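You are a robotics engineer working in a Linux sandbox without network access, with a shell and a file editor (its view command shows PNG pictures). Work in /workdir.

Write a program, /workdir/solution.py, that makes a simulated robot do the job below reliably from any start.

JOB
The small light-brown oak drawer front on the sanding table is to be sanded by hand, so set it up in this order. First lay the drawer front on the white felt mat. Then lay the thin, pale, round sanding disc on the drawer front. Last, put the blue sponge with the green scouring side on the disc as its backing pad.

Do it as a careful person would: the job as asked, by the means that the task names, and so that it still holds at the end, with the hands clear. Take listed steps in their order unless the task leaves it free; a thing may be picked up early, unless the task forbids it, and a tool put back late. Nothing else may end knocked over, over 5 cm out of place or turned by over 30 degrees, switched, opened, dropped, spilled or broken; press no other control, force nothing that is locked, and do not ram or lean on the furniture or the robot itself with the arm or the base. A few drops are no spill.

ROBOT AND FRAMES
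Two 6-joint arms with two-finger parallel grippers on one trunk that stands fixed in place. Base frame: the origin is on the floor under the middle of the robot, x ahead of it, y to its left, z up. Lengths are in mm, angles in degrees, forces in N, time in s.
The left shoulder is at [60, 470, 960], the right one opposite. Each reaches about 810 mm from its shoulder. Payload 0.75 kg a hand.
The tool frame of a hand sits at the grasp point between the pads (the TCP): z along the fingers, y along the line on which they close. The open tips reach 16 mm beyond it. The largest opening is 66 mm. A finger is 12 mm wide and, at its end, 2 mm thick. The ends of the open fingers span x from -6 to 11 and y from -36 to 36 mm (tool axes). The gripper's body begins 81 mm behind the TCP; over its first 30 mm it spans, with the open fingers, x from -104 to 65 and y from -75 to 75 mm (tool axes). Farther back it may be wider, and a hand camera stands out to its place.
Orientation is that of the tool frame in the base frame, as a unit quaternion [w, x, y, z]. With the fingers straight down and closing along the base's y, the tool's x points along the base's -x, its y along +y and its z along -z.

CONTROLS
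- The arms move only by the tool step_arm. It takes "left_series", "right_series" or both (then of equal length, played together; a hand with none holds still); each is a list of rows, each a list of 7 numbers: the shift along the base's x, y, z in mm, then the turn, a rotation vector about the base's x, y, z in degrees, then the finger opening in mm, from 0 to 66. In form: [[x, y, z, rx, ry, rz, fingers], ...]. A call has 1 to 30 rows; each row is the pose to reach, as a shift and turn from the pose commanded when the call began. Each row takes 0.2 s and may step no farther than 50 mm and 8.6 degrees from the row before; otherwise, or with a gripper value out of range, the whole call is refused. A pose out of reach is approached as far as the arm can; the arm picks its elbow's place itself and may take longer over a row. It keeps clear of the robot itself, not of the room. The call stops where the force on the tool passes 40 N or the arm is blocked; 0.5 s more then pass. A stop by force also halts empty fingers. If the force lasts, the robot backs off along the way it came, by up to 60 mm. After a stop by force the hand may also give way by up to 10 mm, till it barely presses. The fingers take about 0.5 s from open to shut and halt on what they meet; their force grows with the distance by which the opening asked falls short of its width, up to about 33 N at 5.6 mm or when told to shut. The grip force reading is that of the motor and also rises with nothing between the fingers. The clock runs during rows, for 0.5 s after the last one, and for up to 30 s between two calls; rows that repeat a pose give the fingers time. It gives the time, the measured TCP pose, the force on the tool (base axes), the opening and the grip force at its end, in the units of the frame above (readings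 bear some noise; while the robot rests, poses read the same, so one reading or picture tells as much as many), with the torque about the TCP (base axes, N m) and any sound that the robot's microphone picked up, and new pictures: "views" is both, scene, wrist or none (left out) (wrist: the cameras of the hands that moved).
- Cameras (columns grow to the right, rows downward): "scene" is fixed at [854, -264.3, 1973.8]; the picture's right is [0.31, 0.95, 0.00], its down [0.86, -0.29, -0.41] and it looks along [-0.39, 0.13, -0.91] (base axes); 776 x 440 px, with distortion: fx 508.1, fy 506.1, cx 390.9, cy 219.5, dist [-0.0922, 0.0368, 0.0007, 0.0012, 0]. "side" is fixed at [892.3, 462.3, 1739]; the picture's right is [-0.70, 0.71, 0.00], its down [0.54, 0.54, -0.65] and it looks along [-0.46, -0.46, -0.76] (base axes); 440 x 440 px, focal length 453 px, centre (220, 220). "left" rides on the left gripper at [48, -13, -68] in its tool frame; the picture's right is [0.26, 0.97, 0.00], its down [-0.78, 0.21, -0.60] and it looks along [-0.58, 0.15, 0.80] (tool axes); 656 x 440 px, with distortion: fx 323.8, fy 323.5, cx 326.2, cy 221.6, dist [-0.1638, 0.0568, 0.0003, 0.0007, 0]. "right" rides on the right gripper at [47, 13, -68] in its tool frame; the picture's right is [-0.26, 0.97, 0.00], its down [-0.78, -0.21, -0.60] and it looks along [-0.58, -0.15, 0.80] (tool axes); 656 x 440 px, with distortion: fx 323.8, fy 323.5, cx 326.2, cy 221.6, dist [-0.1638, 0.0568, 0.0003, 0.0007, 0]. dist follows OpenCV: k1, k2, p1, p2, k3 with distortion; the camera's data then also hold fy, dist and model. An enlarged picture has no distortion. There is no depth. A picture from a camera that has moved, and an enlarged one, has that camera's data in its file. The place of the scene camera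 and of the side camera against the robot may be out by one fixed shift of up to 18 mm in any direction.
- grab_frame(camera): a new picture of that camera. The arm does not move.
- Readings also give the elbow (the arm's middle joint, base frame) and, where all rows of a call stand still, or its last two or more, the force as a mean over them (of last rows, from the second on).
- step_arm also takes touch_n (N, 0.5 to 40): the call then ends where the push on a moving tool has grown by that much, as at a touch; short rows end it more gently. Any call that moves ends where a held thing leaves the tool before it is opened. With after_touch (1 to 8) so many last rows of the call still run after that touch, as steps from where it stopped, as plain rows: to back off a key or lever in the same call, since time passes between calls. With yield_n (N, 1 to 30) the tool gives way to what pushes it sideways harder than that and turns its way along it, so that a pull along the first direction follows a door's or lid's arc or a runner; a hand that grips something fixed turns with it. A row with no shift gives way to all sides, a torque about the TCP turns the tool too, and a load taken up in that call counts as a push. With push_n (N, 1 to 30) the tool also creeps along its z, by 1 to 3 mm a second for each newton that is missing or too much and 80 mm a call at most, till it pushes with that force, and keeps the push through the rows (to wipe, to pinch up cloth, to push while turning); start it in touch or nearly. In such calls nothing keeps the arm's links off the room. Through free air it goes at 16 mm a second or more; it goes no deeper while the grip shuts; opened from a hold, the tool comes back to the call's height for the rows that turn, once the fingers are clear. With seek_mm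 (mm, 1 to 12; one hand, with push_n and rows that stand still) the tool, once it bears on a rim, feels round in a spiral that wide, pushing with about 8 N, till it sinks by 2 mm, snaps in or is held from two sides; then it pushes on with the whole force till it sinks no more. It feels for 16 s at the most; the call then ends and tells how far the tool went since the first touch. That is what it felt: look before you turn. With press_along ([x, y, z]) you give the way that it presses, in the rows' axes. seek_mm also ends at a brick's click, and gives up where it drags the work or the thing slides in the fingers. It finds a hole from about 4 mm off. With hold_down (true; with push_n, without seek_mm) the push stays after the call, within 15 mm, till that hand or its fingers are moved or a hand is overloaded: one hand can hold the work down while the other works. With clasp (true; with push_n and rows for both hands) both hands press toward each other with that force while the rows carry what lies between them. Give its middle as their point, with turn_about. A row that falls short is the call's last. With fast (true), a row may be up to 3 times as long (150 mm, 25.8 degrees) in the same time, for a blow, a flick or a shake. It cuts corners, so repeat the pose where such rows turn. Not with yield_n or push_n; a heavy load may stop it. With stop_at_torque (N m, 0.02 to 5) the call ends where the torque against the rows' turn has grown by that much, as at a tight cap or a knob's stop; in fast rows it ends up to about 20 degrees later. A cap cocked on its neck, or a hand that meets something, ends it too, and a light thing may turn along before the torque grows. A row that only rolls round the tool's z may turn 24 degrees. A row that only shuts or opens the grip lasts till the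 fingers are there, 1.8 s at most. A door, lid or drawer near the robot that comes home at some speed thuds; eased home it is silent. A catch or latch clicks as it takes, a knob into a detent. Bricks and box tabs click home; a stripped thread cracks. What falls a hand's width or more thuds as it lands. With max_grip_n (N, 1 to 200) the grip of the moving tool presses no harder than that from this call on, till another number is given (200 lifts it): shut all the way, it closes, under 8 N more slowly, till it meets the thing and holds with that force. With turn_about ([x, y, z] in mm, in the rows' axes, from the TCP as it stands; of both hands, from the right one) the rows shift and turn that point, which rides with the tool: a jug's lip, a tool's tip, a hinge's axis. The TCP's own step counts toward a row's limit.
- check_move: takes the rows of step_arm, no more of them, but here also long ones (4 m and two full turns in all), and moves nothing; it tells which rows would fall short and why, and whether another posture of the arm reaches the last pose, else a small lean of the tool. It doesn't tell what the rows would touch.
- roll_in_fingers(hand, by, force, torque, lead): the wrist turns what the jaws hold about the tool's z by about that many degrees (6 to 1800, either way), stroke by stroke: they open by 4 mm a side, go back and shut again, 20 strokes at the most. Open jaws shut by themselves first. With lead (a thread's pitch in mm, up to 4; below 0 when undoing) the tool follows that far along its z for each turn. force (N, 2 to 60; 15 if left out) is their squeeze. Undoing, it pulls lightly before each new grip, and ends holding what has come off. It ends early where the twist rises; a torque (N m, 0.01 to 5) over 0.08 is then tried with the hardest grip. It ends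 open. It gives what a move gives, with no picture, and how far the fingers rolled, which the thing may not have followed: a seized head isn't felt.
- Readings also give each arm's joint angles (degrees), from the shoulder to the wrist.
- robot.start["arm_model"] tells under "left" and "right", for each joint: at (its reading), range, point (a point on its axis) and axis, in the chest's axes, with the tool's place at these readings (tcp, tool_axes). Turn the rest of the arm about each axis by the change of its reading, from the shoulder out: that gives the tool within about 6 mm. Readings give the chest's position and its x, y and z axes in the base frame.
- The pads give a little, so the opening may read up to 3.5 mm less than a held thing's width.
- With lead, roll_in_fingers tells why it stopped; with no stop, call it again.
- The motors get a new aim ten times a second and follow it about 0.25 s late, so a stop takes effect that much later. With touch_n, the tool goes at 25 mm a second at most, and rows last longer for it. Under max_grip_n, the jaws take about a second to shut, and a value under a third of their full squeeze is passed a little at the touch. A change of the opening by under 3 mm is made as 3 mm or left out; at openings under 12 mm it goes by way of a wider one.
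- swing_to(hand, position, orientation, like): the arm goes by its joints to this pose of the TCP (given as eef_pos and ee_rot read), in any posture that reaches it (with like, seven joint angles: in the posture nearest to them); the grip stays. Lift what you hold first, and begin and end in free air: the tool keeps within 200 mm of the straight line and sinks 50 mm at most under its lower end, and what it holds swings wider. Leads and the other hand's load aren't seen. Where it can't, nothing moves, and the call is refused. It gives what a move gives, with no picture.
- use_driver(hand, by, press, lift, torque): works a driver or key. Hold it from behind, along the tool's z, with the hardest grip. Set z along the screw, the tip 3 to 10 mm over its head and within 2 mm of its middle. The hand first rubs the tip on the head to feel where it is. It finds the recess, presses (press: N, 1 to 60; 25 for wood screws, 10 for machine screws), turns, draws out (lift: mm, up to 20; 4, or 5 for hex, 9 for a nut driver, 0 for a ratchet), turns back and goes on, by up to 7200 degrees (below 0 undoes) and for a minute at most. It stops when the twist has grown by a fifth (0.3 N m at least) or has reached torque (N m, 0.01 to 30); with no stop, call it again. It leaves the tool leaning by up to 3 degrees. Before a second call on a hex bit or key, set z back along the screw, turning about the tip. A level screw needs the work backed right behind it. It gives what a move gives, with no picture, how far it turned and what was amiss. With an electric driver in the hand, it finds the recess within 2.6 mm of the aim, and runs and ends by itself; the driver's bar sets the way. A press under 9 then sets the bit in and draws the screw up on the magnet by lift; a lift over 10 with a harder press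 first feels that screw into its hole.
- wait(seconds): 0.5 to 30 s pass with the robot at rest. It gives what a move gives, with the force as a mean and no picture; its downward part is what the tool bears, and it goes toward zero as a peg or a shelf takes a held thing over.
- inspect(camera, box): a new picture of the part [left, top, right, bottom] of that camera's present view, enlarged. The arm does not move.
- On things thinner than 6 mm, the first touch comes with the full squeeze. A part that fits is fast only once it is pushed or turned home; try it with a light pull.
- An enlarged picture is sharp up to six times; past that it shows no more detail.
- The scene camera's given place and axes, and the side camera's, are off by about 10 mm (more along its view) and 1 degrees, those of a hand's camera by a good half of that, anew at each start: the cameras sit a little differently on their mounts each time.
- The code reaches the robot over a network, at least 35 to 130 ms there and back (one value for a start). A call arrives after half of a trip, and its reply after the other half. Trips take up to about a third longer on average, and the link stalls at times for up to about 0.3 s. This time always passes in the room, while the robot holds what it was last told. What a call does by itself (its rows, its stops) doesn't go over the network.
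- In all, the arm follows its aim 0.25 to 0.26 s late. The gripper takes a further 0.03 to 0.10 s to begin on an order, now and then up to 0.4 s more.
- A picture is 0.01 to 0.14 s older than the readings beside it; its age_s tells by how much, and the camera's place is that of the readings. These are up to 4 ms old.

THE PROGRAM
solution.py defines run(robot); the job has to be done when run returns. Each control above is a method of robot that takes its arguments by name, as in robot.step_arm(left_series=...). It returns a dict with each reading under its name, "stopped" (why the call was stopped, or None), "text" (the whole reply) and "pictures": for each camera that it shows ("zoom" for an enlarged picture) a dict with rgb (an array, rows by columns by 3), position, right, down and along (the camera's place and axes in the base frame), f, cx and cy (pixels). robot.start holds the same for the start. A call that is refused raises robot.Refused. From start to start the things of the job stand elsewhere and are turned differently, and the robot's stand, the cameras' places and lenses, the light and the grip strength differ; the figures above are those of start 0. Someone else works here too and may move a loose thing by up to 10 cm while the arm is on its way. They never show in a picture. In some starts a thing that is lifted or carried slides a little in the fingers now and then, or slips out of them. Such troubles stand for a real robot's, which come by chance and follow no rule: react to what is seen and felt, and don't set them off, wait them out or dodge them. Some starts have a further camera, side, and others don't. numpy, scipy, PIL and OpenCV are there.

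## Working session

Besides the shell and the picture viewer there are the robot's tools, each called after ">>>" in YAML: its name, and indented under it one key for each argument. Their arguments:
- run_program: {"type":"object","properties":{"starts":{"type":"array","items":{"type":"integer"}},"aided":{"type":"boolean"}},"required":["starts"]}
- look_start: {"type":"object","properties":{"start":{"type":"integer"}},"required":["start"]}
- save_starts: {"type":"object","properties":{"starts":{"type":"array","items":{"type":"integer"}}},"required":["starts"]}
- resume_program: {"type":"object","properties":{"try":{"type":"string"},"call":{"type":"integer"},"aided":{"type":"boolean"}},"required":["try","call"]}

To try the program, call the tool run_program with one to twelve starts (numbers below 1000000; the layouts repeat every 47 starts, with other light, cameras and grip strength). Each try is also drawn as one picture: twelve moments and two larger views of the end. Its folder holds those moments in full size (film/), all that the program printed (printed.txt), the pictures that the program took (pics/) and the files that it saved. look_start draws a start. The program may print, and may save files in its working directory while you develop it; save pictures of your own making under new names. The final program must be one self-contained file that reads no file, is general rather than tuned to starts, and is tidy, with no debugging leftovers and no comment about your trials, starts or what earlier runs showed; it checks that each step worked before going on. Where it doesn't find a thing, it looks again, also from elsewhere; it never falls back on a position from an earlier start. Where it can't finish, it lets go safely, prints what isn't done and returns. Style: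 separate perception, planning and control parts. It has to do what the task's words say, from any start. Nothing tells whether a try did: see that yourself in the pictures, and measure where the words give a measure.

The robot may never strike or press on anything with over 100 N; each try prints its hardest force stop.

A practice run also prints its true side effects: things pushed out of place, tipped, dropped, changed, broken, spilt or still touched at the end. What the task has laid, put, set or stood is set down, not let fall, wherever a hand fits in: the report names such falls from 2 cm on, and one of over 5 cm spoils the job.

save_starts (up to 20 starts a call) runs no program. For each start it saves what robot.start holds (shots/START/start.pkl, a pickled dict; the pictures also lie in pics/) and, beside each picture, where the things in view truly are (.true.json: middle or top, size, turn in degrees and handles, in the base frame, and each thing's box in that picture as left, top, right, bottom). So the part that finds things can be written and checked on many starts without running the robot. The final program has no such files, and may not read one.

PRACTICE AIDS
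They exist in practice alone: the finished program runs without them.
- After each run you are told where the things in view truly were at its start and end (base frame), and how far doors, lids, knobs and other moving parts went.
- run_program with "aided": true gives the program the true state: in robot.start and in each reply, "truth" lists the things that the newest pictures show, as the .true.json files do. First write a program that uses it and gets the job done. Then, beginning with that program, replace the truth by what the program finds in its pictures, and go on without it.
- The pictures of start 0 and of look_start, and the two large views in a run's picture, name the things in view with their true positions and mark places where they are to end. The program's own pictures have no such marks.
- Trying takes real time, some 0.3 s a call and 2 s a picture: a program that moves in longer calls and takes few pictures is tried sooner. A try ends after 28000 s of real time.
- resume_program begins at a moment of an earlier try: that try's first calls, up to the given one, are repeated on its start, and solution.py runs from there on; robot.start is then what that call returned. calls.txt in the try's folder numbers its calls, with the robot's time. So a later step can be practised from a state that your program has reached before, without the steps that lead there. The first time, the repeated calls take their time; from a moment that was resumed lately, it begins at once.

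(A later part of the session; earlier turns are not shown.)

```bash
cd /workdir; cat src/p2.py; cat dev/harness.py; cat solution.py; cat src/build.sh
```

```text
# ======================================================================================
# Planning
# ======================================================================================

SHOULDERS = {"left": np.array([60.0, 470.0, 960.0]), "right": np.array([60.0, -470.0, 960.0])}
UPPER_ARM, FOREARM, ELBOW_OFFSET = 305.9, 300.0, 11.31
EASY_SPAN = 568                                         # from shoulder to wrist
TIP = np.array([5.0, 0.0, 15.5])                        # between the fingertips, from the TCP
WRIST = np.array([0.0, 0.0, -200.0]) - TIP              # the wrist, from the fingertips
TOOL_ON_WRIST = np.array([[0.0, 0.0, 1.0], [0.0, 1.0, 0.0], [-1.0, 0.0, 0.0]])
JOINT_RANGE = np.array([(-120, 120), (-60, 64), (36, 164), (-165, 165), (-100, 120), (-165, 165)])

BACK_OF_TABLE, BACK_HEIGHT = 245, 21        # other work lies beyond this line
TRAVEL_HEIGHT = 130
CARRY_GAP = 12
WIDE_OPEN = 66
FRONT_BITES, DISC_BITE = (45, 35), 22       # how far the fingers reach over each
RAKE_OPENING = 40
CORNER_CHORD = 50                           # across the sponge's corner, where the fingers meet it


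class Setback(Exception):
    """A step didn't go as planned; the hand backs off and the table is looked at anew."""


def leaning(heading, lean):
    """Tool axes: fingers down, leaning toward the heading, closing across it."""
    return yawed(heading) @ turn([0, -lean, 0]) @ np.diag([-1.0, 1.0, -1.0])


def sideways(side, heading, dip=0.0):
    """Tool axes: fingers toward the heading, one above the other, the camera on the upper side."""
    return leaning(heading, 90 - dip) @ yawed(90 if side == "left" else -90)


def ahead_of(frame):
    """The level direction in which a hand points or, with its fingers straight down, its camera looks."""
    return yawed(bearing(frame.axes[:, 2] - 0.1 * frame.axes[:, 0] * frame.axes[2, 2] ** 8))[:, 0]


def lift_of_tips(lean):
    """Height of the middle of the fingers' ends when their lower corner touches."""
    return 5 * np.sin(np.radians(lean))


@dataclass(frozen=True)
class Arm:
    """The kinematics of an arm whose shoulder is at a given place."""
    side: str
    shoulder: np.ndarray

    @property
    def signs(self):
        mirror = 1 if self.side == "right" else -1
        return np.array([mirror, 1, 1, mirror, 1, mirror])

    def postures(self, frame):
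        """Joint angles for a hand's frame, with the wrist upright and flipped; at most stretched."""
        wrist = frame.point(WRIST) - self.shoulder
        span = np.clip(norm(wrist), 20, UPPER_ARM + FOREARM - 1)
        rise = np.degrees(np.arctan2(wrist[2], norm(wrist[:2])))
        upper, fore = (np.degrees(np.arccos((a * a + span * span - b * b) / (2 * a * span)))
                       for a, b in ((UPPER_ARM, FOREARM), (FOREARM, UPPER_ARM)))
        forearm = yawed(bearing(wrist)) @ turn([0, fore - rise, 0])
        roll, bend, spin = Rotation.from_matrix(forearm.T @ frame.axes @ TOOL_ON_WRIST.T).as_euler("XYX", degrees=True)
        arm = [bearing(wrist), 90 - ELBOW_OFFSET - rise - upper, ELBOW_OFFSET + upper + fore]
        return wrapped(np.array([arm + [roll, bend, spin], arm + [roll + 180, -bend, spin + 180]])) * self.signs

    def posture_near(self, frame, joints):
        changes = wrapped(self.postures(frame) - joints)
        return joints + changes[np.argmin(abs(changes).sum(axis=1))]

    def frame_at(self, joints):
        waist, shoulder, elbow, *wrist = joints * self.signs
        upper = yawed(waist) @ turn([0, shoulder + ELBOW_OFFSET - 90, 0])
        forearm = yawed(waist) @ turn([0, shoulder + elbow - 90, 0])
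        axes = forearm @ Rotation.from_euler("XYX", wrist, degrees=True).as_matrix() @ TOOL_ON_WRIST
        return Frame(self.shoulder + UPPER_ARM * upper[:, 0] + FOREARM * forearm[:, 0] - axes @ WRIST, axes)

    def above(self, frame, height):
        """A frame raised to a height, and drawn toward the shoulder where the arm would be stretched."""
        frame = frame.at_height(max(height, frame.place[2]))
        wrist = frame.point(WRIST) - self.shoulder
        excess = norm(wrist[:2]) - np.sqrt(EASY_SPAN ** 2 - wrist[2] ** 2)
        return frame.shifted(-max(excess, 0) * yawed(bearing(wrist))[:, 0])

    def strain(self, frames, flipped=False):
        """How awkward the worst of some frames is for the arm; infinite if one is out of reach."""
        joints = np.array([self.postures(frame)[int(flipped)] for frame in frames])
        if np.any((joints < JOINT_RANGE[:, 0]) | (joints > JOINT_RANGE[:, 1])):
            return np.inf
        elbow, bend = joints[:, 2], abs(joints[:, 4])
        return (np.maximum([(60 - elbow) / 12, (elbow - 148) / 8, (25 - bend) / 12], 0) ** 2).sum(axis=0).max()


def ground_height(points, things):
    """Height of what lies under points: the table with its ledge and apron, or a thing."""
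    x = points[..., 0]
    height = np.select([x > BACK_OF_TABLE, x > -4, x > -24, x > -140], [BACK_HEIGHT, 0, -26, -98], -87.0)
    for thing in things:
        height = np.where(thing.gap(points) < 4, np.maximum(height, thing.top), height)
    return height


def clearance(frames, opening, things):
    """Least height over the ground of the hand's parts, other than the fingers' ends."""
    fingers = [(x, opening / 2 + y, z) for x, y, z in
               ((-30, 12, -55), (11, 25, -55), (-10, 25, -55), (-43, 26, -88), (13, 26, -88))]
    rail = list(product((-43, -15, 10), (0, 25, 50, 77), (-91, -118)))
    others = [(53, 22, -74), (53, 22, -95), (-120, 27, -115), (-120, 27, -160), (30, 35, -215), (-40, 35, -215)]
    parts = np.array(fingers + rail + others)
    points = np.array([frame.point(np.vstack([parts, parts * [1, -1, 1]])) for frame in frames])
    return (points[..., 2] - ground_height(points, things)).min()


def slides_freely(stages, others):
    """Whether a thing keeps off the others through the stages, or at least comes no nearer."""
    return all(stage.gap_to(other) > min(8, stages[0].gap_to(other) - 1) for other in others for stage in stages)


def others_than(world, *names):
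    return [thing for thing in world.values() if thing.name not in names]


def best_of(options, purpose):
    """The plan with the least cost among (cost, plan) pairs."""
    cost, plan = min(options, key=lambda option: option[0], default=(np.inf, None))
    if not np.isfinite(cost):
        raise Setback(f"no way to {purpose}")
    return plan


def lookout(frame, thing):
    """A hand's frame drawn back till its camera has a thing and the table round it in view."""
    ahead = ahead_of(frame)
    return frame.shifted(min(0, (thing.place - frame.place) @ ahead - 50) * ahead)


def stand_off(grip, bite):
    """Where a sideways hand stands before it goes in, and after it has come out."""
    return grip.shifted(-(bite + 18) * ahead_of(grip))


def can_take_by_faces(arm, grip, bite, others):
    """Whether the lower finger has room beside the table's edge, and the arm reaches."""
    frames = [grip, stand_off(grip, bite)]
    return (grip.place[0] < -11 and all(other.gap(grip.place) > 10 for other in others)
            and np.isfinite(arm.strain(frames, flipped=True)) and clearance(frames, 40, others) > 0)


# ---- the drawer front ----

def front_goal(world):
    """On the mat's middle, lengthwise, as far as the table's edge and its back allow."""
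    mat = world["mat"]
    place = [np.clip(mat.place[0], 45, BACK_OF_TABLE - 150), mat.place[1], mat.top - MAT_GIVE]
    return Thing(np.array(place), np.eye(3), "front")


def facing_inward(front):
    return replace(front, axes=yawed(wrapped(front.yaw, 180)))


def front_grip(front, bite):
    """The right hand's frame with a finger on each face of the front's near end."""
    front = facing_inward(front)
    place = front.point([bite - front.size[0] / 2, 0, (front.size[2] - RIM_HEIGHT) / 2])
    return Frame(place, sideways("right", front.yaw))


def front_bite(arm, world):
    """How far the fingers can reach over the front's overhanging end; None if it can't be taken as it lies."""
    front = facing_inward(world["front"])
    on_mat = front.gap_to(world["mat"]) < 0
    if abs(front.yaw) > (45 if on_mat else 20):
        return None
    return next((bite for bite in FRONT_BITES[:1 + on_mat]
                 if can_take_by_faces(arm, front_grip(front, bite), bite, others_than(world, "front"))), None)


def plan_front_drag(arm, world):
    """A pinch on a long rim, and the stages in which it drags the front till one end overhangs."""
    front, others = world["front"], others_than(world, "front")
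    beside_mat = np.array([66, world["mat"].outline()[0][:, 1].min() - front.size[1] / 2 - 35, front.place[2]])
    shares = np.linspace(0, 1, 13)
    options = []
    for yaw in (wrapped(front.yaw), wrapped(front.yaw + 180)):
        ways = ([Thing(front.place + s * (beside_mat - front.place) - [0, bulge * np.sin(np.pi * s), 0],
                       yawed(yaw * (1 - s)), "front") for s in shares] for bulge in range(0, 121, 15))
        stages = next((way for way in ways if slides_freely(way, others)), None)
        if stages is None:
            continue
        for rim, along, lean in product((-1, 1), (0, -35, 35, -70, -105), (0, 12, 24, 36)):
            place = [along, rim * (front.size[1] - RIM_WIDTH) / 2, front.size[2] - RIM_HEIGHT + lift_of_tips(lean)]
            pinch = Frame(stages[0].point(place), leaning(yaw, lean))
            frames = [pinch.carried(stages[0], stage) for stage in stages[::3]]
            overhang = max(0, 10 - min(frame.place[0] for frame in frames))
            cost = arm.strain(frames) + abs(yaw) / 30 + abs(along) / 50 + lean / 20 + overhang / 10
            options.append((cost, (pinch, stages)))
    return best_of(options, "drag the drawer front")


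def plan_front_carry(arm, world, bite):
    """Where the front is laid: on the mat, turned no more than the arm needs."""
    goals = [(yaw, replace(front_goal(world), axes=yawed(yaw))) for yaw in range(0, 41, 5)]
    return best_of([(arm.strain([front_grip(goal, bite)], flipped=True) + yaw / 8, goal) for yaw, goal in goals],
                   "lay the drawer front on the mat")


# ---- the disc ----

def disc_grip(disc):
    """The left hand's frame with a finger on each face of the disc's near edge."""
    return Frame(disc.place + [DISC_BITE - disc.size[0] / 2, 0, disc.size[2] / 2], sideways("left", 0))


def rake_frames(disc, goal, lean):
    """The hand's frames behind the disc and at the end of a pull that brings it to a goal."""
    back = (disc.place - goal) / norm(disc.place - goal)
    touching = np.sqrt((disc.size[0] / 2) ** 2 - (RAKE_OPENING / 2) ** 2) + 5
    return [Frame(place, leaning(bearing(back), lean)).at_height(lift_of_tips(lean))
            for place in (disc.place + (touching + 10) * back, goal + touching * back)]


def plan_disc_rake(arm, world):
    """A pull, by two fingers behind it, that leaves the disc partly over the table's edge."""
    disc, others = world["disc"], others_than(world, "disc")
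    options = []
    for aside in range(-120, 121, 15):
        goal = replace(disc, place=np.array([19, disc.place[1] + aside, 0]))
        grip = disc_grip(goal)
        if not can_take_by_faces(arm, grip, DISC_BITE, others) or not slides_freely([disc] + disc.way_to(goal, 25), others):
            continue
        cost = arm.strain([stand_off(grip, DISC_BITE)], flipped=True) + abs(aside) / 60
        for lean in range(15, 46, 5):
            frames = rake_frames(disc, goal.place, lean)
            tips = frames[0].point([[0, side * (RAKE_OPENING / 2 + 6), 0] for side in (-1, 1)])
            blocked = ground_height(tips, others).max() > 0
            if clearance(frames[0].way_to(frames[1], 30) + frames, RAKE_OPENING, others) > 4:
                options.append((cost + arm.strain(frames) + lean / 20 + 6 * blocked, frames))
    return best_of(options, "pull the disc to the table's edge")


def disc_hover(offset, place, front, heading, dip):
    """The hand's frame that holds the disc, given by its offset in the hand, just clear of the front."""
    axes = sideways("left", heading, dip)
    height = front.top + CARRY_GAP + SIZES["disc"][0] / 2 * np.sin(np.radians(dip))
    return Frame(np.r_[place[:2], height] - axes @ offset, axes)


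def disc_release(frame, front):
    """Where the opened hand has lowered the disc's near edge, and begins to draw out from under it."""
    return frame.shifted(-14 * ahead_of(frame)).at_height(front.top + 13)


def plan_disc_carry(arm, world, grip):
    """The hand's way with the disc: low, and dipping only over the front, till its far edge hovers there."""
    disc, front = world["disc"], facing_inward(world["front"])
    offset, others = grip.local(disc.place), others_than(world, "disc")
    lifted = disc_hover(offset, disc.place + [12, 0, 0], front, 0, 0)
    options = []
    for back, heading, dip, early in product((0, 20, 40, 60), range(-70, -29, 10), (24, 32, 40), (6, 15)):
        goal = front.point([-back, 0, 0])
        frames = [lifted, disc_hover(offset, goal + [-12, 55, 0], front, heading / 2, early),
                  disc_hover(offset, goal, front, heading, dip)]
        if clearance(lifted.way_to(frames[1], 30) + frames[1].way_to(frames[2], 15), 2, others) > 5 and \
                clearance([disc_release(frames[2], front)], 16, others) > 1:
            cost = arm.strain(frames, flipped=True) + back / 8 + dip / 6 + early / 9 + abs(heading + 55) / 30
            options.append((cost, (frames, goal)))
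    return best_of(options, "lay the disc on the drawer front")


# ---- the sponge ----

def corner_grip(sponge, corner, lean):
    """The hand's frame across a corner of the sponge, whose sides are too far apart for the fingers."""
    outward = np.r_[corner, 0] / np.sqrt(2)
    place = np.r_[corner, 0] * (sponge.size + 2) / 2 - (CORNER_CHORD / 2 - 5) * outward + (4 + lean / 4) * UP
    return Frame(sponge.point(place), leaning(bearing(sponge.axes @ -outward), lean))


def plan_sponge_grips(arm, world):
    """The corner and lean at which the sponge is taken, and the hand's frame that sets it on the disc."""
    sponge, disc, others = world["sponge"], world["disc"], others_than(world, "sponge")

    def cost_of(frame):
        frames = [frame, frame.at_height(disc.top + sponge.size[2] + 8)]
        return arm.strain(frames) if clearance(frames, WIDE_OPEN, others) > 5 else np.inf

    outward = bearing(disc.place - arm.shoulder)
    options = []
    for corner in product((-1, 1), repeat=2):
        turned = wrapped(bearing(ahead_of(corner_grip(sponge, corner, 0))) - bearing(sponge.place - arm.shoulder))
        for lean in range(20, 56, 5):
            grip = corner_grip(sponge, corner, lean)
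            tips = grip.point([[0, side * (WIDE_OPEN / 2 + 3), 0] for side in (-1, 1)])
            blocked = ground_height(tips, others).max() > grip.place[2] - 3
            taking = cost_of(grip) + abs(lean - 25) / 15 + (turned / 70) ** 2 + 8 * blocked
            for more, aside, short in product((0, 10), (0, -15, 15), (0, 10)) if np.isfinite(taking) else ():
                yaw = sponge.yaw + outward + aside - bearing(ahead_of(grip))
                goal = Thing(disc.place + disc.size[2] * UP - short * yawed(outward)[:, 0], yawed(yaw), "sponge")
                setting = corner_grip(goal, corner, lean + more)
                options.append((taking + cost_of(setting) + more / 10 + abs(aside) / 30 + short / 3,
                                (corner, lean, setting)))
    return best_of(options, "put the sponge on the disc")


def plan_sponge_way(world, grip, setting):
    """The hand's frames with the sponge: just over the table, rising only before the stack."""
    sponge, others = world["sponge"], others_than(world, "sponge")
    high = setting.shifted(CARRY_GAP * UP)
    frames = [grip] + grip.way_to(setting, 15, 8)
    near = [min(sponge.carried(grip, frame).gap_to(other) for other in others) < 35 for frame in frames]
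    rise_at = frames[max(near.index(True) - 1, 0)]
    low = grip.place[2] + CARRY_GAP
    return [grip.at_height(low), rise_at.at_height(low), rise_at.at_height(max(high.place[2], low)), high]
import sys; sys.path[:0]=['/workdir/src','/workdir/dev']
import work, numpy as np, pickle, traceback, functools
from work import *
np.set_printoptions(precision=1,suppress=True,linewidth=200)
def dbg(*a): print(*a,file=open('dbg.txt','a'))
class Rob:
    def __init__(s,r): s.r=r; s.start=r.start; s.Refused=r.Refused; s.truth={}; s.n=0; s.t=0; s.org=None; s.see(r.start); s.calls=[]
    def see(s,r):
        s.t=r.get('t',s.t)
        for t in r.get('truth') or []:
            for k,n in (('front','oak'),('mat','mat'),('disc','disc'),('sponge','sponge')):
                if n in t['name']: s.truth[k]=t
        if s.org is None and 'mat' in s.truth: m=s.truth['mat']['centre']; s.org=np.array([m[0]-61.5,m[1]+22,920.])
    def __getattr__(s,k):
        f=getattr(s.r,k)
        def g(**kw):
            s.n+=1; r=f(**kw); s.see(r); s.last=r; s.calls.append((s.n,k,kw,{a:b for a,b in r.items() if a!='pictures'})); return r
        return g
    def true(s,k):
        t=s.truth.get(k)
        if not t: return ''
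        return f"true {np.array(t['centre'][:2])-s.org[:2]} z{np.array(t.get('foot_top_z') or [t.get('top_z')])-920} yaw {t.get('yaw')} tilt {t.get('tilt')}"
R=None; LOOKS=[]; MOVES=[]
def th(t): return 'None' if t is None else f'{t.name} {t.place} yaw {t.yaw:.1f}'
def wrap(cls,name,after,before=None):
    f=getattr(cls,name)
    @functools.wraps(f)
    def g(*a,**k):
        n=R.n
        if before: before(*a,**k)
        r=f(*a,**k)
        if after: after(r,n,*a,**k)
        return r
    setattr(cls,name,g)
def st(h):
    F=np.round(R.last.get(h.side+'_ft_force',[0]*3)).astype(int)
    return f'#{R.n} t{R.t} {h.side[0]} tip {h.frame.place} op {h.opening} gf {R.last.get(h.side+"_grasp_force")} F {F} q {h.joints.round().astype(int)}'
depth=[0]
def hooks():
    def rb(*a,**k): depth[0]+=1
    f0=Hand.approach
    def reach(h,frame,*a,**k):
        n=R.n; depth[0]+=1
        try: return f0(h,frame,*a,**k)
        finally: depth[0]-=1; dbg('  reach',R.n-n,'err',h.frame.place-frame.place,st(h))
    Hand.approach=reach
    def fa(r,n,h,frames,step=20,start=None):
        MOVES.append((h.side,R.n,depth[0],start is not None,h.frame.place-frames[-1].place,h.joints.copy(),h.motors.posture_near(h.command,h.readings)-h.readings))
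        if not depth[0]: dbg('  follow','C' if start else ' ','err',h.frame.place-frames[-1].place,st(h))
    wrap(Hand,'follow',fa)
    wrap(Hand,'set_fingers',lambda r,n,h,*a,**k:dbg('  fingers',a,st(h)))
    wrap(Hand,'travel',lambda r,n,h,*a,**k:dbg('  travel',st(h),R.last.get('stopped') or ''))
    wrap(Hand,'let_go',lambda r,n,h,*a,**k:dbg('  let_go',a,st(h)))
    def fb(h,w): fb.f=h.frame
    wrap(Hand,'find_bearings',lambda r,n,h,*a,**k:dbg(f'  look #{R.n}',r,'jump',h.frame.place-fb.f.place,turn_of(fb.f.axes.T@h.frame.axes),'res',h.view.position-h.calibration.expected(h.view,h.readings).position,'q0',h.calibration.errors[:6]),fb)
    f1=work.register_hand_camera
    def reg(prior,lm):
        lm=list(lm); LOOKS.append((R.n,prior,lm,dict(R.truth))); return f1(prior,lm)
    work.register_hand_camera=reg
    f2=work.fit_outline
    def fit(v,t):
        r=f2(v,t); fit.last=r; return r
    work.fit_outline=fit
    wrap(Hand,'sight',lambda r,n,h,w,k:dbg('  sight',th(r),f'{fit.last[1]:.2f} {fit.last[2]:.1f}',R.true(k)))
    wrap(Overhead,'confirm',lambda r,n,o,e:dbg(f'  confirm #{R.n}',th(r),'exp',e.place,f'{fit.last[1]:.2f} {fit.last[2]:.1f}',R.true(e.name)))
    def sv(r,n,*a):
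        dbg(f'SURVEY #{n}-{R.n} t{R.t}')
        for k in SIZES: dbg('   ',th(r.get(k)),R.true(k))
    wrap(Job,'survey',sv)
    for k in ('drag_front','carry_front','rake_disc','carry_disc','put_sponge','nudge_disc'):
        if hasattr(Job,k): wrap(Job,k,None,lambda *a,k=k,**kw:dbg('STEP',k,f'#{R.n} t{R.t}'))
    work.print=lambda *a:(dbg('PRINT',f'#{R.n}',*a),print(*[str(x)[:110] for x in a]))
def run(robot):
    global R
    R=Rob(robot); hooks()
    try: work.run(R)
    except Exception: dbg(traceback.format_exc()); raise
    finally: pickle.dump(dict(looks=LOOKS,moves=MOVES,calls=R.calls,org=R.org),open('log.pkl','wb'))
import sys; sys.path.insert(0,'/workdir/dev')
from harness import run
cd /workdir/src; cat p1.py p2.py p3.py > work.py; python -m pyflakes work.py 2>/dev/null; python -c "import work"
```

```bash
cd /workdir; cat src/p3.py
```

```text
# ======================================================================================
# Control
# ======================================================================================

# By how many degrees each joint's command leads it, against friction and weight, as its angle falls and rises.
EMPTY_LEADS = np.array([[-0.14, -2.1, -0.8, -0.2, -0.3, -0.12], [0.14, -0.5, 0.15, 0.2, 0.15, 0.12]])

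# How large a hand's errors tend to be: joint readings, shoulder's place, camera's place and turn on the hand.
ERROR_SPREADS = np.repeat([1.5, 15, 0.8, 1], [6, 3, 3, 3])


class Calibration:
    """Where a hand and its camera truly are, fitted to all that camera's looks at the table."""

    def __init__(self, arm, mount):
        self.rough_arm, self.mount = arm, mount
        self.errors = np.zeros(len(ERROR_SPREADS))
        self.looks = []

    def arm(self, errors):
        return replace(self.rough_arm, shoulder=self.rough_arm.shoulder + errors[6:9])

    def camera_holder(self, readings, errors):
        hand = self.arm(errors).frame_at(readings + errors[:6])
        return Frame(hand.point(errors[9:12]), hand.axes @ turn(errors[12:]))

    def expected(self, view, readings):
        """A view with the camera where it should be at these joint readings."""
        holder = self.camera_holder(readings, self.errors)
        return replace(view, axes=holder.axes @ self.mount.axes, position=holder.point(self.mount.place))

    def add(self, view, readings):
        axes = view.axes @ self.mount.axes.T
        self.looks.append((readings, Frame(view.position - axes @ self.mount.place, axes)))

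        def misses(errors):
            pairs = [(self.camera_holder(angles, errors), seen) for angles, seen in self.looks[-16:]]
            return np.concatenate([errors / ERROR_SPREADS] + [
                np.r_[(model.place - seen.place) / 0.6, turn_of(seen.axes.T @ model.axes) / 0.2] for model, seen in pairs])

        self.errors = least_squares(misses, self.errors, loss="soft_l1", f_scale=2, x_scale=ERROR_SPREADS, ftol=1e-3).x


class Hand:
    """One arm: moves it against its joints' friction, and keeps track of it with its camera."""

    def __init__(self, robot, side, origin):
        self.robot, self.side = robot, side
        self.motors = Arm(side, SHOULDERS[side])
        self.note(robot.start)
        self.command, self.asked_opening = self.read, WIDE_OPEN
        self.leads = EMPTY_LEADS.copy()
        self.view = View.of(robot.start["pictures"][side])
        mount = Frame(self.read.local(self.view.position), self.read.axes.T @ self.view.axes)
        self.calibration = Calibration(Arm(side, SHOULDERS[side] - origin), mount)

    @property
    def arm(self):
        return self.calibration.arm(self.calibration.errors)

    @property
    def joints(self):
        return self.readings + self.calibration.errors[:6]

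    @property
    def frame(self):
        return self.arm.frame_at(self.joints)

    @property
    def holding(self):
        return self.opening > self.asked_opening + 0.4 and self.grip_force > 4

    def note(self, reply):
        w, *xyz = reply[self.side + "_ee_rot"]
        axes = Rotation.from_quat([*xyz, w]).as_matrix()
        self.read = Frame(reply[self.side + "_eef_pos"] + axes @ TIP, axes)
        self.readings = self.motors.posture_near(self.read, np.delete(reply[self.side + "_joint angles"], 2))
        self.opening, self.grip_force = reply[self.side + "_opening"], reply[self.side + "_grasp_force"]

    def command_for(self, joints):
        """The frame to ask of the motors for true joint angles."""
        return self.motors.frame_at(joints - self.calibration.errors[:6])

    def learn_leads(self, directions, moved):
        """A joint that has moved shows the lead that it needs; one that has stuck needs more than it has."""
        lead = self.motors.posture_near(self.command, self.readings) - self.readings
        for leads, sign in zip(self.leads, (-1, 1)):
            further = lead + 0.5 * np.clip(lead - leads, -0.6, 0.6)
            leads[:] = np.where(directions == sign, np.where(sign * moved < 0.12, further, lead), leads)
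            leads[:] = sign * np.maximum(sign * leads, sign * lead)

    def send(self, commands):
        """Play commands as rows, with more rows where a step would be too long."""
        for _ in range(12):
            frames = [self.command]
            for command in commands:
                frames += frames[-1].way_to(command, 44, 8)
            batch, commands = frames[1:31], frames[31:]
            rows = [[*(frame.point(-TIP) - self.command.point(-TIP)), *turn_of(frame.axes @ self.command.axes.T),
                     self.asked_opening] for frame in batch]
            reply = self.robot.step_arm(**{self.side + "_series": np.array(rows).tolist()})
            self.note(reply)
            self.command = self.read if reply["stopped"] else batch[-1]
            if reply["stopped"]:
                if "left the tool" not in reply["stopped"] or (self.opening < self.asked_opening + 0.4):
                    raise Setback(f"the {self.side} hand {reply['stopped'].split(';')[0]}")
                commands = batch[np.argmin([norm(frame.place - self.read.place) for frame in batch]):] + commands
            if not commands:
                return
        raise Setback(f"the {self.side} hand keeps losing its hold")

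    def follow(self, frames, step=20, start=None):
        """Go through frames. With start, the hand is taken to bear on something while aimed there."""
        way = [start or self.frame]
        for frame in frames:
            way += way[-1].way_to(frame, step)
        before = self.joints
        joints = self.arm.posture_near(way[0], before)
        anchor, pushes, commands = joints, np.zeros(6), []
        for frame in way[1:]:
            joints = self.arm.posture_near(frame, joints)
            pushes = np.clip((joints - anchor) / 0.1, -1, 1)
            anchor = joints - 0.1 * pushes
            commands.append(self.command_for(joints + (self.leads[0] * (1 - pushes) + self.leads[1] * (1 + pushes)) / 2))
        self.send(commands)
        if start is None:
            self.learn_leads(np.trunc(pushes), self.joints - before)

    def approach(self, frame, tolerance=3.0, step=20):
        """Go to a frame in free air and make up for what is missing. Gives the distance left."""
        for _ in range(6):
            self.follow([frame], step)
            missed = norm(self.frame.place - frame.place)
            if missed < tolerance and norm(turn_of(self.frame.axes @ frame.axes.T)) < 2:
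                break
        return missed

    def reach(self, frame, tolerance=3.0, step=20):
        if self.approach(frame, tolerance, step) > tolerance + 6:
            raise Setback(f"the {self.side} hand doesn't get to its aim")

    def lower(self, height):
        """Come straight down till the hand, or what it holds, rests."""
        self.follow([self.frame.at_height(height)], 4, start=self.frame)

    def set_fingers(self, opening):
        self.asked_opening = opening
        self.send([self.command] * 3)

    def let_go(self, opening):
        """Open the fingers with the arm aimed where it stands, so that it doesn't spring away."""
        self.leads, self.asked_opening = EMPTY_LEADS.copy(), opening
        self.send([self.command_for(self.joints + self.leads.mean(axis=0))] * 3)

    def travel(self, frame, flipped=False):
        """Rise, then swing to well over a frame."""
        if self.frame.place[2] < TRAVEL_HEIGHT - 15:
            self.follow([self.arm.above(self.frame, TRAVEL_HEIGHT)], 30)
        self.leads = EMPTY_LEADS.copy()
        joints = self.arm.postures(self.arm.above(frame, TRAVEL_HEIGHT))[int(flipped)]
        target = self.command_for(joints + self.leads.mean(axis=0))
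        *xyz, w = Rotation.from_matrix(target.axes).as_quat().tolist()
        reply = self.robot.swing_to(hand=self.side, position=target.point(-TIP).tolist(), orientation=[w, *xyz],
                                    like=np.insert(joints, 2, 0).tolist())
        self.note(reply)
        self.command = self.read if reply["stopped"] else target
        if reply["stopped"]:
            raise Setback(f"the {self.side} hand {reply['stopped'].split(';')[0]}")

    def park(self):
        rest = Frame(self.arm.shoulder + [220, 0, 150], leaning(0, 0))
        if norm(self.frame.place - rest.place) > 40:
            self.travel(rest)

    def take_picture(self):
        self.view = replace(self.view, picture=self.robot.grab_frame(camera=self.side)["pictures"][self.side])

    def find_bearings(self, world):
        """Fit the newest picture to the table, and learn from it if it is sure. Tells whether it was."""
        self.view = self.calibration.expected(self.view, self.readings)
        view, confirmed = register_hand_camera(self.view, world.values())
        if view is None or not (confirmed or (self.calibration.looks and norm(view.position - self.view.position) < 5)):
            return False
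        self.calibration.add(view, self.readings)
        self.view = view
        return True

    def look(self, world):
        self.take_picture()
        return self.find_bearings(world)

    def calibrate(self, world, near):
        """Once: find the camera on the hand, then the hand over the table."""
        for aside in (0, -70, 70):
            if self.calibration.looks:
                return
            self.travel(Frame(np.array([40, near.place[1] + aside, TRAVEL_HEIGHT]), leaning(0, 5)))
            self.set_fingers(WIDE_OPEN)
            self.take_picture()
            mount = self.calibration.mount
            view = locate_camera_on_hand(View(self.view.picture, mount.axes, mount.place + TIP), self.opening)
            if view is not None:
                self.calibration.mount = Frame(view.position - TIP, view.axes)
                self.find_bearings(world)
        if not self.calibration.looks:
            raise Setback(f"the {self.side} hand's camera can't find its bearings")

    def sight(self, world, name):
        """A thing's place as the hand's camera has it now; a setback if it isn't where it was."""
        self.look(world)
        thing, _, firmness = fit_outline(self.view, world[name])
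        if firmness < 3 or norm(thing.place - world[name].place) > 7:
            raise Setback(f"the {name} isn't where it was")
        return thing


class Overhead:
    """The scene camera."""

    def __init__(self, robot):
        self.robot = robot
        self.nominal = View.of(robot.start["pictures"]["scene"])
        self.view = register_scene_camera(robot.start["pictures"]["scene"])

    def refresh(self):
        picture = self.robot.grab_frame(camera="scene")["pictures"]["scene"]
        self.view = replace(self.view, picture=picture) if self.view else register_scene_camera(picture)
        return self.view

    def enlarge(self, thing):
        limits = np.array(self.view.picture["rgb"].shape[1::-1])
        points, normals = thing.outline()
        pixels = self.view.project(np.vstack([points + 30 * normals + height * UP for height in (0, thing.size[2])]))
        corners = np.clip([pixels.min(axis=0), pixels.max(axis=0)], [[0, 0], [20, 20]], [limits - 20, limits])
        zoom = View.of(self.robot.inspect(camera="scene", box=corners.astype(int).ravel().tolist())["pictures"]["zoom"])
        return replace(self.view, picture=zoom.picture, axes=self.view.axes @ self.nominal.axes.T @ zoom.axes)

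    def confirm(self, expected):
        """Where a thing is that should be near a place, even if partly hidden; None if it isn't seen there."""
        thing, share, firmness = fit_outline(self.enlarge(expected), expected)
        return thing if share > 0.35 and firmness > 3 else None

    def find(self, name, others):
        return find_thing(self.view, name, others, self.enlarge)


# ======================================================================================
# The job
# ======================================================================================

class Job:
    def __init__(self, robot):
        self.robot = robot
        self.overhead = Overhead(robot)
        view = self.overhead.view
        origin = self.overhead.nominal.position - view.position if view else ROUGH_ORIGIN
        self.left, self.right = Hand(robot, "left", origin), Hand(robot, "right", origin)
        self.world = {}

    # ---- seeing ----

    def survey(self):
        """The things that the scene camera shows. A mat that the front hides is where it was last seen."""
        found = {}
        if self.overhead.refresh() is None:
            return found
        for name in STACK:
            thing = self.overhead.find(name, list(found.values()))
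            if thing is not None:
                found[name] = thing
            if name == "front" and list(found) == ["front"]:
                mat = self.overhead.find("mat", [thing]) or self.world.get("mat")
                if mat is not None and mat.gap_to(thing) < 10:
                    found = {"mat": mat, "front": self.overhead.confirm(at_rest(thing, [mat])) or thing}
        return found

    def look_over_table(self):
        found = self.survey()
        if len(found) < len(STACK):
            self.left.park()
            self.right.park()
            found = self.survey()
        self.world.update(found)
        if len(found) < len(STACK):
            raise Setback("can't find the " + " and the ".join(name for name in STACK if name not in found))

    def watch(self, name, held):
        """Keep track of the thing on which the held one is to go. Gives how far it has moved."""
        known = self.world[name]
        thing = self.overhead.confirm(known)
        if thing is None:
            self.overhead.refresh()
            thing = self.overhead.find(name, others_than(self.world, name, held.name) + [held]) or known
        if norm(thing.place - known.place) > 6:
            self.world[name] = thing
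        return self.world[name].place - known.place

    def next_step(self):
        """The first of the job's steps that isn't done, or None."""
        front, disc, sponge = (self.world[name] for name in STACK[1:])
        if np.all(abs(front.local(disc.place)[:2]) < [80, 20]):
            return self.put_sponge if norm((sponge.place - disc.place)[:2]) > 20 else None
        if np.all(abs((front.place - front_goal(self.world).place)[:2]) < [30, 20]):
            return self.lay_disc
        return self.lay_front

    # ---- moves that the steps share ----

    def close_in(self, hand, name, aim, height):
        """Come down over the frame that aim gives for a thing, and make sure that the thing is still there."""
        hand.travel(lookout(aim, self.world[name]))
        hand.sight(self.world, name)
        hand.reach(hand.arm.above(aim, height), 5)
        hand.sight(self.world, name)

    def take_by_faces(self, hand, name, grip, bite, opening, aside):
        """Put a finger on each face of a thing that overhangs the table's edge."""
        outside, beside = stand_off(grip, bite), grip.shifted([0, aside, 0])
        hand.set_fingers(opening)
        hand.travel(beside, flipped=True)
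        sure = hand.look(self.world)
        hand.reach(beside.at_height(85), 6)
        if not (hand.look(self.world) or sure):
            raise Setback(f"the {hand.side} hand's camera doesn't see the table")
        hand.follow([outside.at_height(85)])
        hand.reach(outside)
        seen = self.overhead.confirm(self.world[name])
        if seen is None or norm(seen.place - self.world[name].place) > 4:
            raise Setback(f"the {name} isn't where it was")
        hand.reach(grip, 2.5, 12)
        hand.set_fingers(0)

    # ---- the drawer front ----

    def lay_front(self):
        self.right.calibrate(self.world, self.world["front"])
        bite = front_bite(self.right.arm, self.world)
        if bite:
            self.carry_front(bite)
        else:
            self.drag_front()

    def drag_front(self):
        hand, front = self.right, self.world["front"]
        pinch, stages = plan_front_drag(hand.arm, self.world)
        hand.set_fingers(42)
        self.close_in(hand, "front", pinch, front.top + 45)
        hand.reach(pinch.shifted(12 * UP))
        try:
            hand.lower(pinch.place[2] - 2)
            hand.set_fingers(0)
            if abs(hand.opening - RIM_WIDTH) > 5:
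                raise Setback("the fingers missed the drawer front's rim")
            hand.follow([pinch.carried(stages[0], stage).shifted(2 * UP) for stage in stages[1:]], 10, start=pinch)
        finally:
            hand.let_go(42)
            hand.follow([hand.frame.shifted(40 * UP)], 12)

    def carry_front(self, bite):
        hand, front = self.right, facing_inward(self.world["front"])
        grip = front_grip(front, bite)
        height = front_goal(self.world).place[2] + CARRY_GAP + 4
        try:
            self.take_by_faces(hand, "front", grip, bite, 48, -125)
            if not 12 < hand.opening < 19:
                raise Setback("the fingers haven't got the drawer front alone")
            hand.approach(grip.carried(front, front.at_height(height)), 4, 6)
            for _ in range(12):
                self.watch("mat", front.carried(grip, hand.frame))
                above = plan_front_carry(hand.arm, self.world, bite).at_height(height)
                way = hand.frame.way_to(grip.carried(front, above), 70, 20)
                hand.follow(way[:1], 18)
                if len(way) == 1:
                    break
            seen = self.overhead.confirm(front.carried(grip, hand.frame)) or front.carried(grip, hand.frame)
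            hand.approach(hand.frame.shifted((above.place - seen.place) * [1, 1, 0]), 4)
        finally:
            if hand.holding:
                rest = at_rest(front.carried(grip, hand.frame), [self.world["mat"]])
                hand.lower(grip.carried(front, rest).place[2] - 3)
            hand.let_go(48)
            hand.follow([stand_off(hand.frame, bite + 8)], 12)

    # ---- the disc ----

    def lay_disc(self):
        hand, disc = self.left, self.world["disc"]
        hand.calibrate(self.world, disc)
        if can_take_by_faces(hand.arm, disc_grip(disc), DISC_BITE, others_than(self.world, "disc")):
            self.carry_disc()
        else:
            self.rake_disc()

    def rake_disc(self):
        hand, disc = self.left, self.world["disc"]
        start, end = plan_disc_rake(hand.arm, self.world)
        hand.set_fingers(RAKE_OPENING)
        self.close_in(hand, "disc", lookout(start, disc), 60)
        hand.follow([hand.arm.above(start, 38)])
        hand.reach(start.shifted(10 * UP))
        press = -7 * UP
        hand.follow([start.shifted(press)], 5, start=hand.frame)
        hand.follow([end.shifted(press)], 10, start=start.shifted(press))
        hand.follow([end.shifted(4 * ahead_of(end) + 25 * UP)], 10)

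    def carry_disc(self):
        hand, disc = self.left, self.world["disc"]
        grip = disc_grip(disc)
        frames, goal = plan_disc_carry(hand.arm, self.world, grip)
        try:
            self.take_by_faces(hand, "disc", grip, DISC_BITE, 30, 40)
            if not 0.4 < hand.opening < 5:
                raise Setback("the fingers missed the disc")
            hand.approach(frames[0], 4, 10)
            hand.follow(frames[1:], 20)
            hand.approach(frames[2])
            expected = disc.carried(grip, hand.frame)
            seen = self.overhead.confirm(expected) or expected
            goal = goal + self.watch("front", seen)
            ahead = ahead_of(hand.frame)
            target = hand.frame.shifted(goal - seen.place + 8 * ahead).at_height(frames[2].place[2])
            hand.approach(target, 2.5)
            hand.lower(target.place[2] - CARRY_GAP)
            hand.let_go(16)
            lowered = disc_release(target, self.world["front"])
            hand.follow([lowered, lowered.shifted(-32 * ahead)], 5)
        finally:
            hand.let_go(30)
            hand.follow([stand_off(hand.frame, DISC_BITE)], 12)

    # ---- the sponge ----

    def put_sponge(self):
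        hand, sponge = self.left, self.world["sponge"]
        hand.calibrate(self.world, sponge)
        corner, lean, setting = plan_sponge_grips(hand.arm, self.world)
        grip = corner_grip(sponge, corner, lean)
        hand.set_fingers(WIDE_OPEN)
        self.close_in(hand, "sponge", grip, sponge.top + 30)
        hand.reach(grip.at_height(sponge.top + 10))
        try:
            hand.reach(grip, 3, 7)
            hand.set_fingers(12)
            if not hand.holding:
                raise Setback("the fingers missed the sponge")
            for frame in plan_sponge_way(self.world, grip, setting):
                hand.approach(frame, 6, 18)
            setting = setting.shifted(self.watch("front", sponge.carried(grip, hand.frame)))
            hand.approach(setting.shifted(CARRY_GAP * UP))
        finally:
            if hand.holding:
                rest = at_rest(sponge.carried(grip, hand.frame), self.world.values())
                hand.lower(rest.place[2] + (grip.place - sponge.place)[2] - 1)
            hand.let_go(WIDE_OPEN)
            hand.follow([hand.frame.shifted(45 * UP - 12 * ahead_of(hand.frame))], 9)

    # ---- the whole ----

    def work(self):
        for _ in range(9):
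            try:
                self.look_over_table()
                step = self.next_step()
                if step is None:
                    return True
                (self.left if step == self.lay_front else self.right).park()
                step()
            except (Setback, self.robot.Refused) as setback:
                print("Setback:", setback)
            for hand in (self.left, self.right):
                hand.park()
        return False


def run(robot):
    print("Done." if Job(robot).work() else "Not done.")
```

>>> run_program:
  starts: [0]
  aided: true

```text
start 0: the program ran to its end; ended at 143 s after 150 calls; force stops 0; side effects: none; picture: runs/020_start0/film.png
truly, at the start (base frame, mm): oak drawer front middle [552.0, -208.0, 930.0], turned 8.0 degrees; clean filter mat middle [510.0, 35.0, 924.0], turned -90.0 degrees; new P240 sanding disc middle [615.0, 207.0, 921.0], turned -77.0 degrees; sponge middle [554.0, 353.0, 936.0]; emergency stop middle [688.0, -791.0, 870.0], slid to 0.0 (shut 0.0, open 6.0); zone selector middle [670.0, -826.0, 859.0], turned to 0.0 degrees (shut 0.0, open 90.0); vacuum selector middle [628.0, -887.0, 855.0], turned to 0.0 degrees (shut 0.0, open 60.0); yellow reset button middle [651.0, -859.0, 853.0], slid to -0.0 (shut 0.0, open 4.0); red stop button middle [610.0, -918.0, 849.0], slid to -0.0 (shut 0.0, open 4.0); green start button middle [590.0, -949.0, 847.0], slid to -0.0 (shut 0.0, open 4.0)
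truly, at the end (base frame, mm): oak drawer front middle [513.0, 30.0, 936.0], turned -1.0 degrees; clean filter mat middle [510.0, 35.0, 923.0], turned -90.0 degrees; new P240 sanding disc middle [513.0, 30.0, 947.0], turned -141.0 degrees; sponge middle [515.0, 30.0, 965.0]
truly, parts that move: emergency stop slides from 0 (shut) to 6 (open) mm: 0 at the start, 0 to 0 on the way, 0 at the end; zone selector turns from 0 (shut) to 90 (open) degrees: 0 at the start, 0 to 0 on the way, 0 at the end; vacuum selector turns from 0 (shut) to 60 (open) degrees: 0 at the start, 0 to 0 on the way, 0 at the end; yellow reset button slides from 0 (shut) to 4 (open) mm: -0 at the start, -0 to -0 on the way, -0 at the end; red stop button slides from 0 (shut) to 4 (open) mm: -0 at the start, -0 to -0 on the way, -0 at the end; green start button slides from 0 (shut) to 4 (open) mm: -0 at the start, -0 to -0 on the way, -0 at the end; fan filter louvre turns from 0 (shut) to 80 (open) degrees: -0 at the start, -0 to -0 on the way, -0 at the end; sander switch slides from 0 (shut) to 10 (open) mm: 0 at the start, 0 to 0 on the way, 0 at the end
Done.
```

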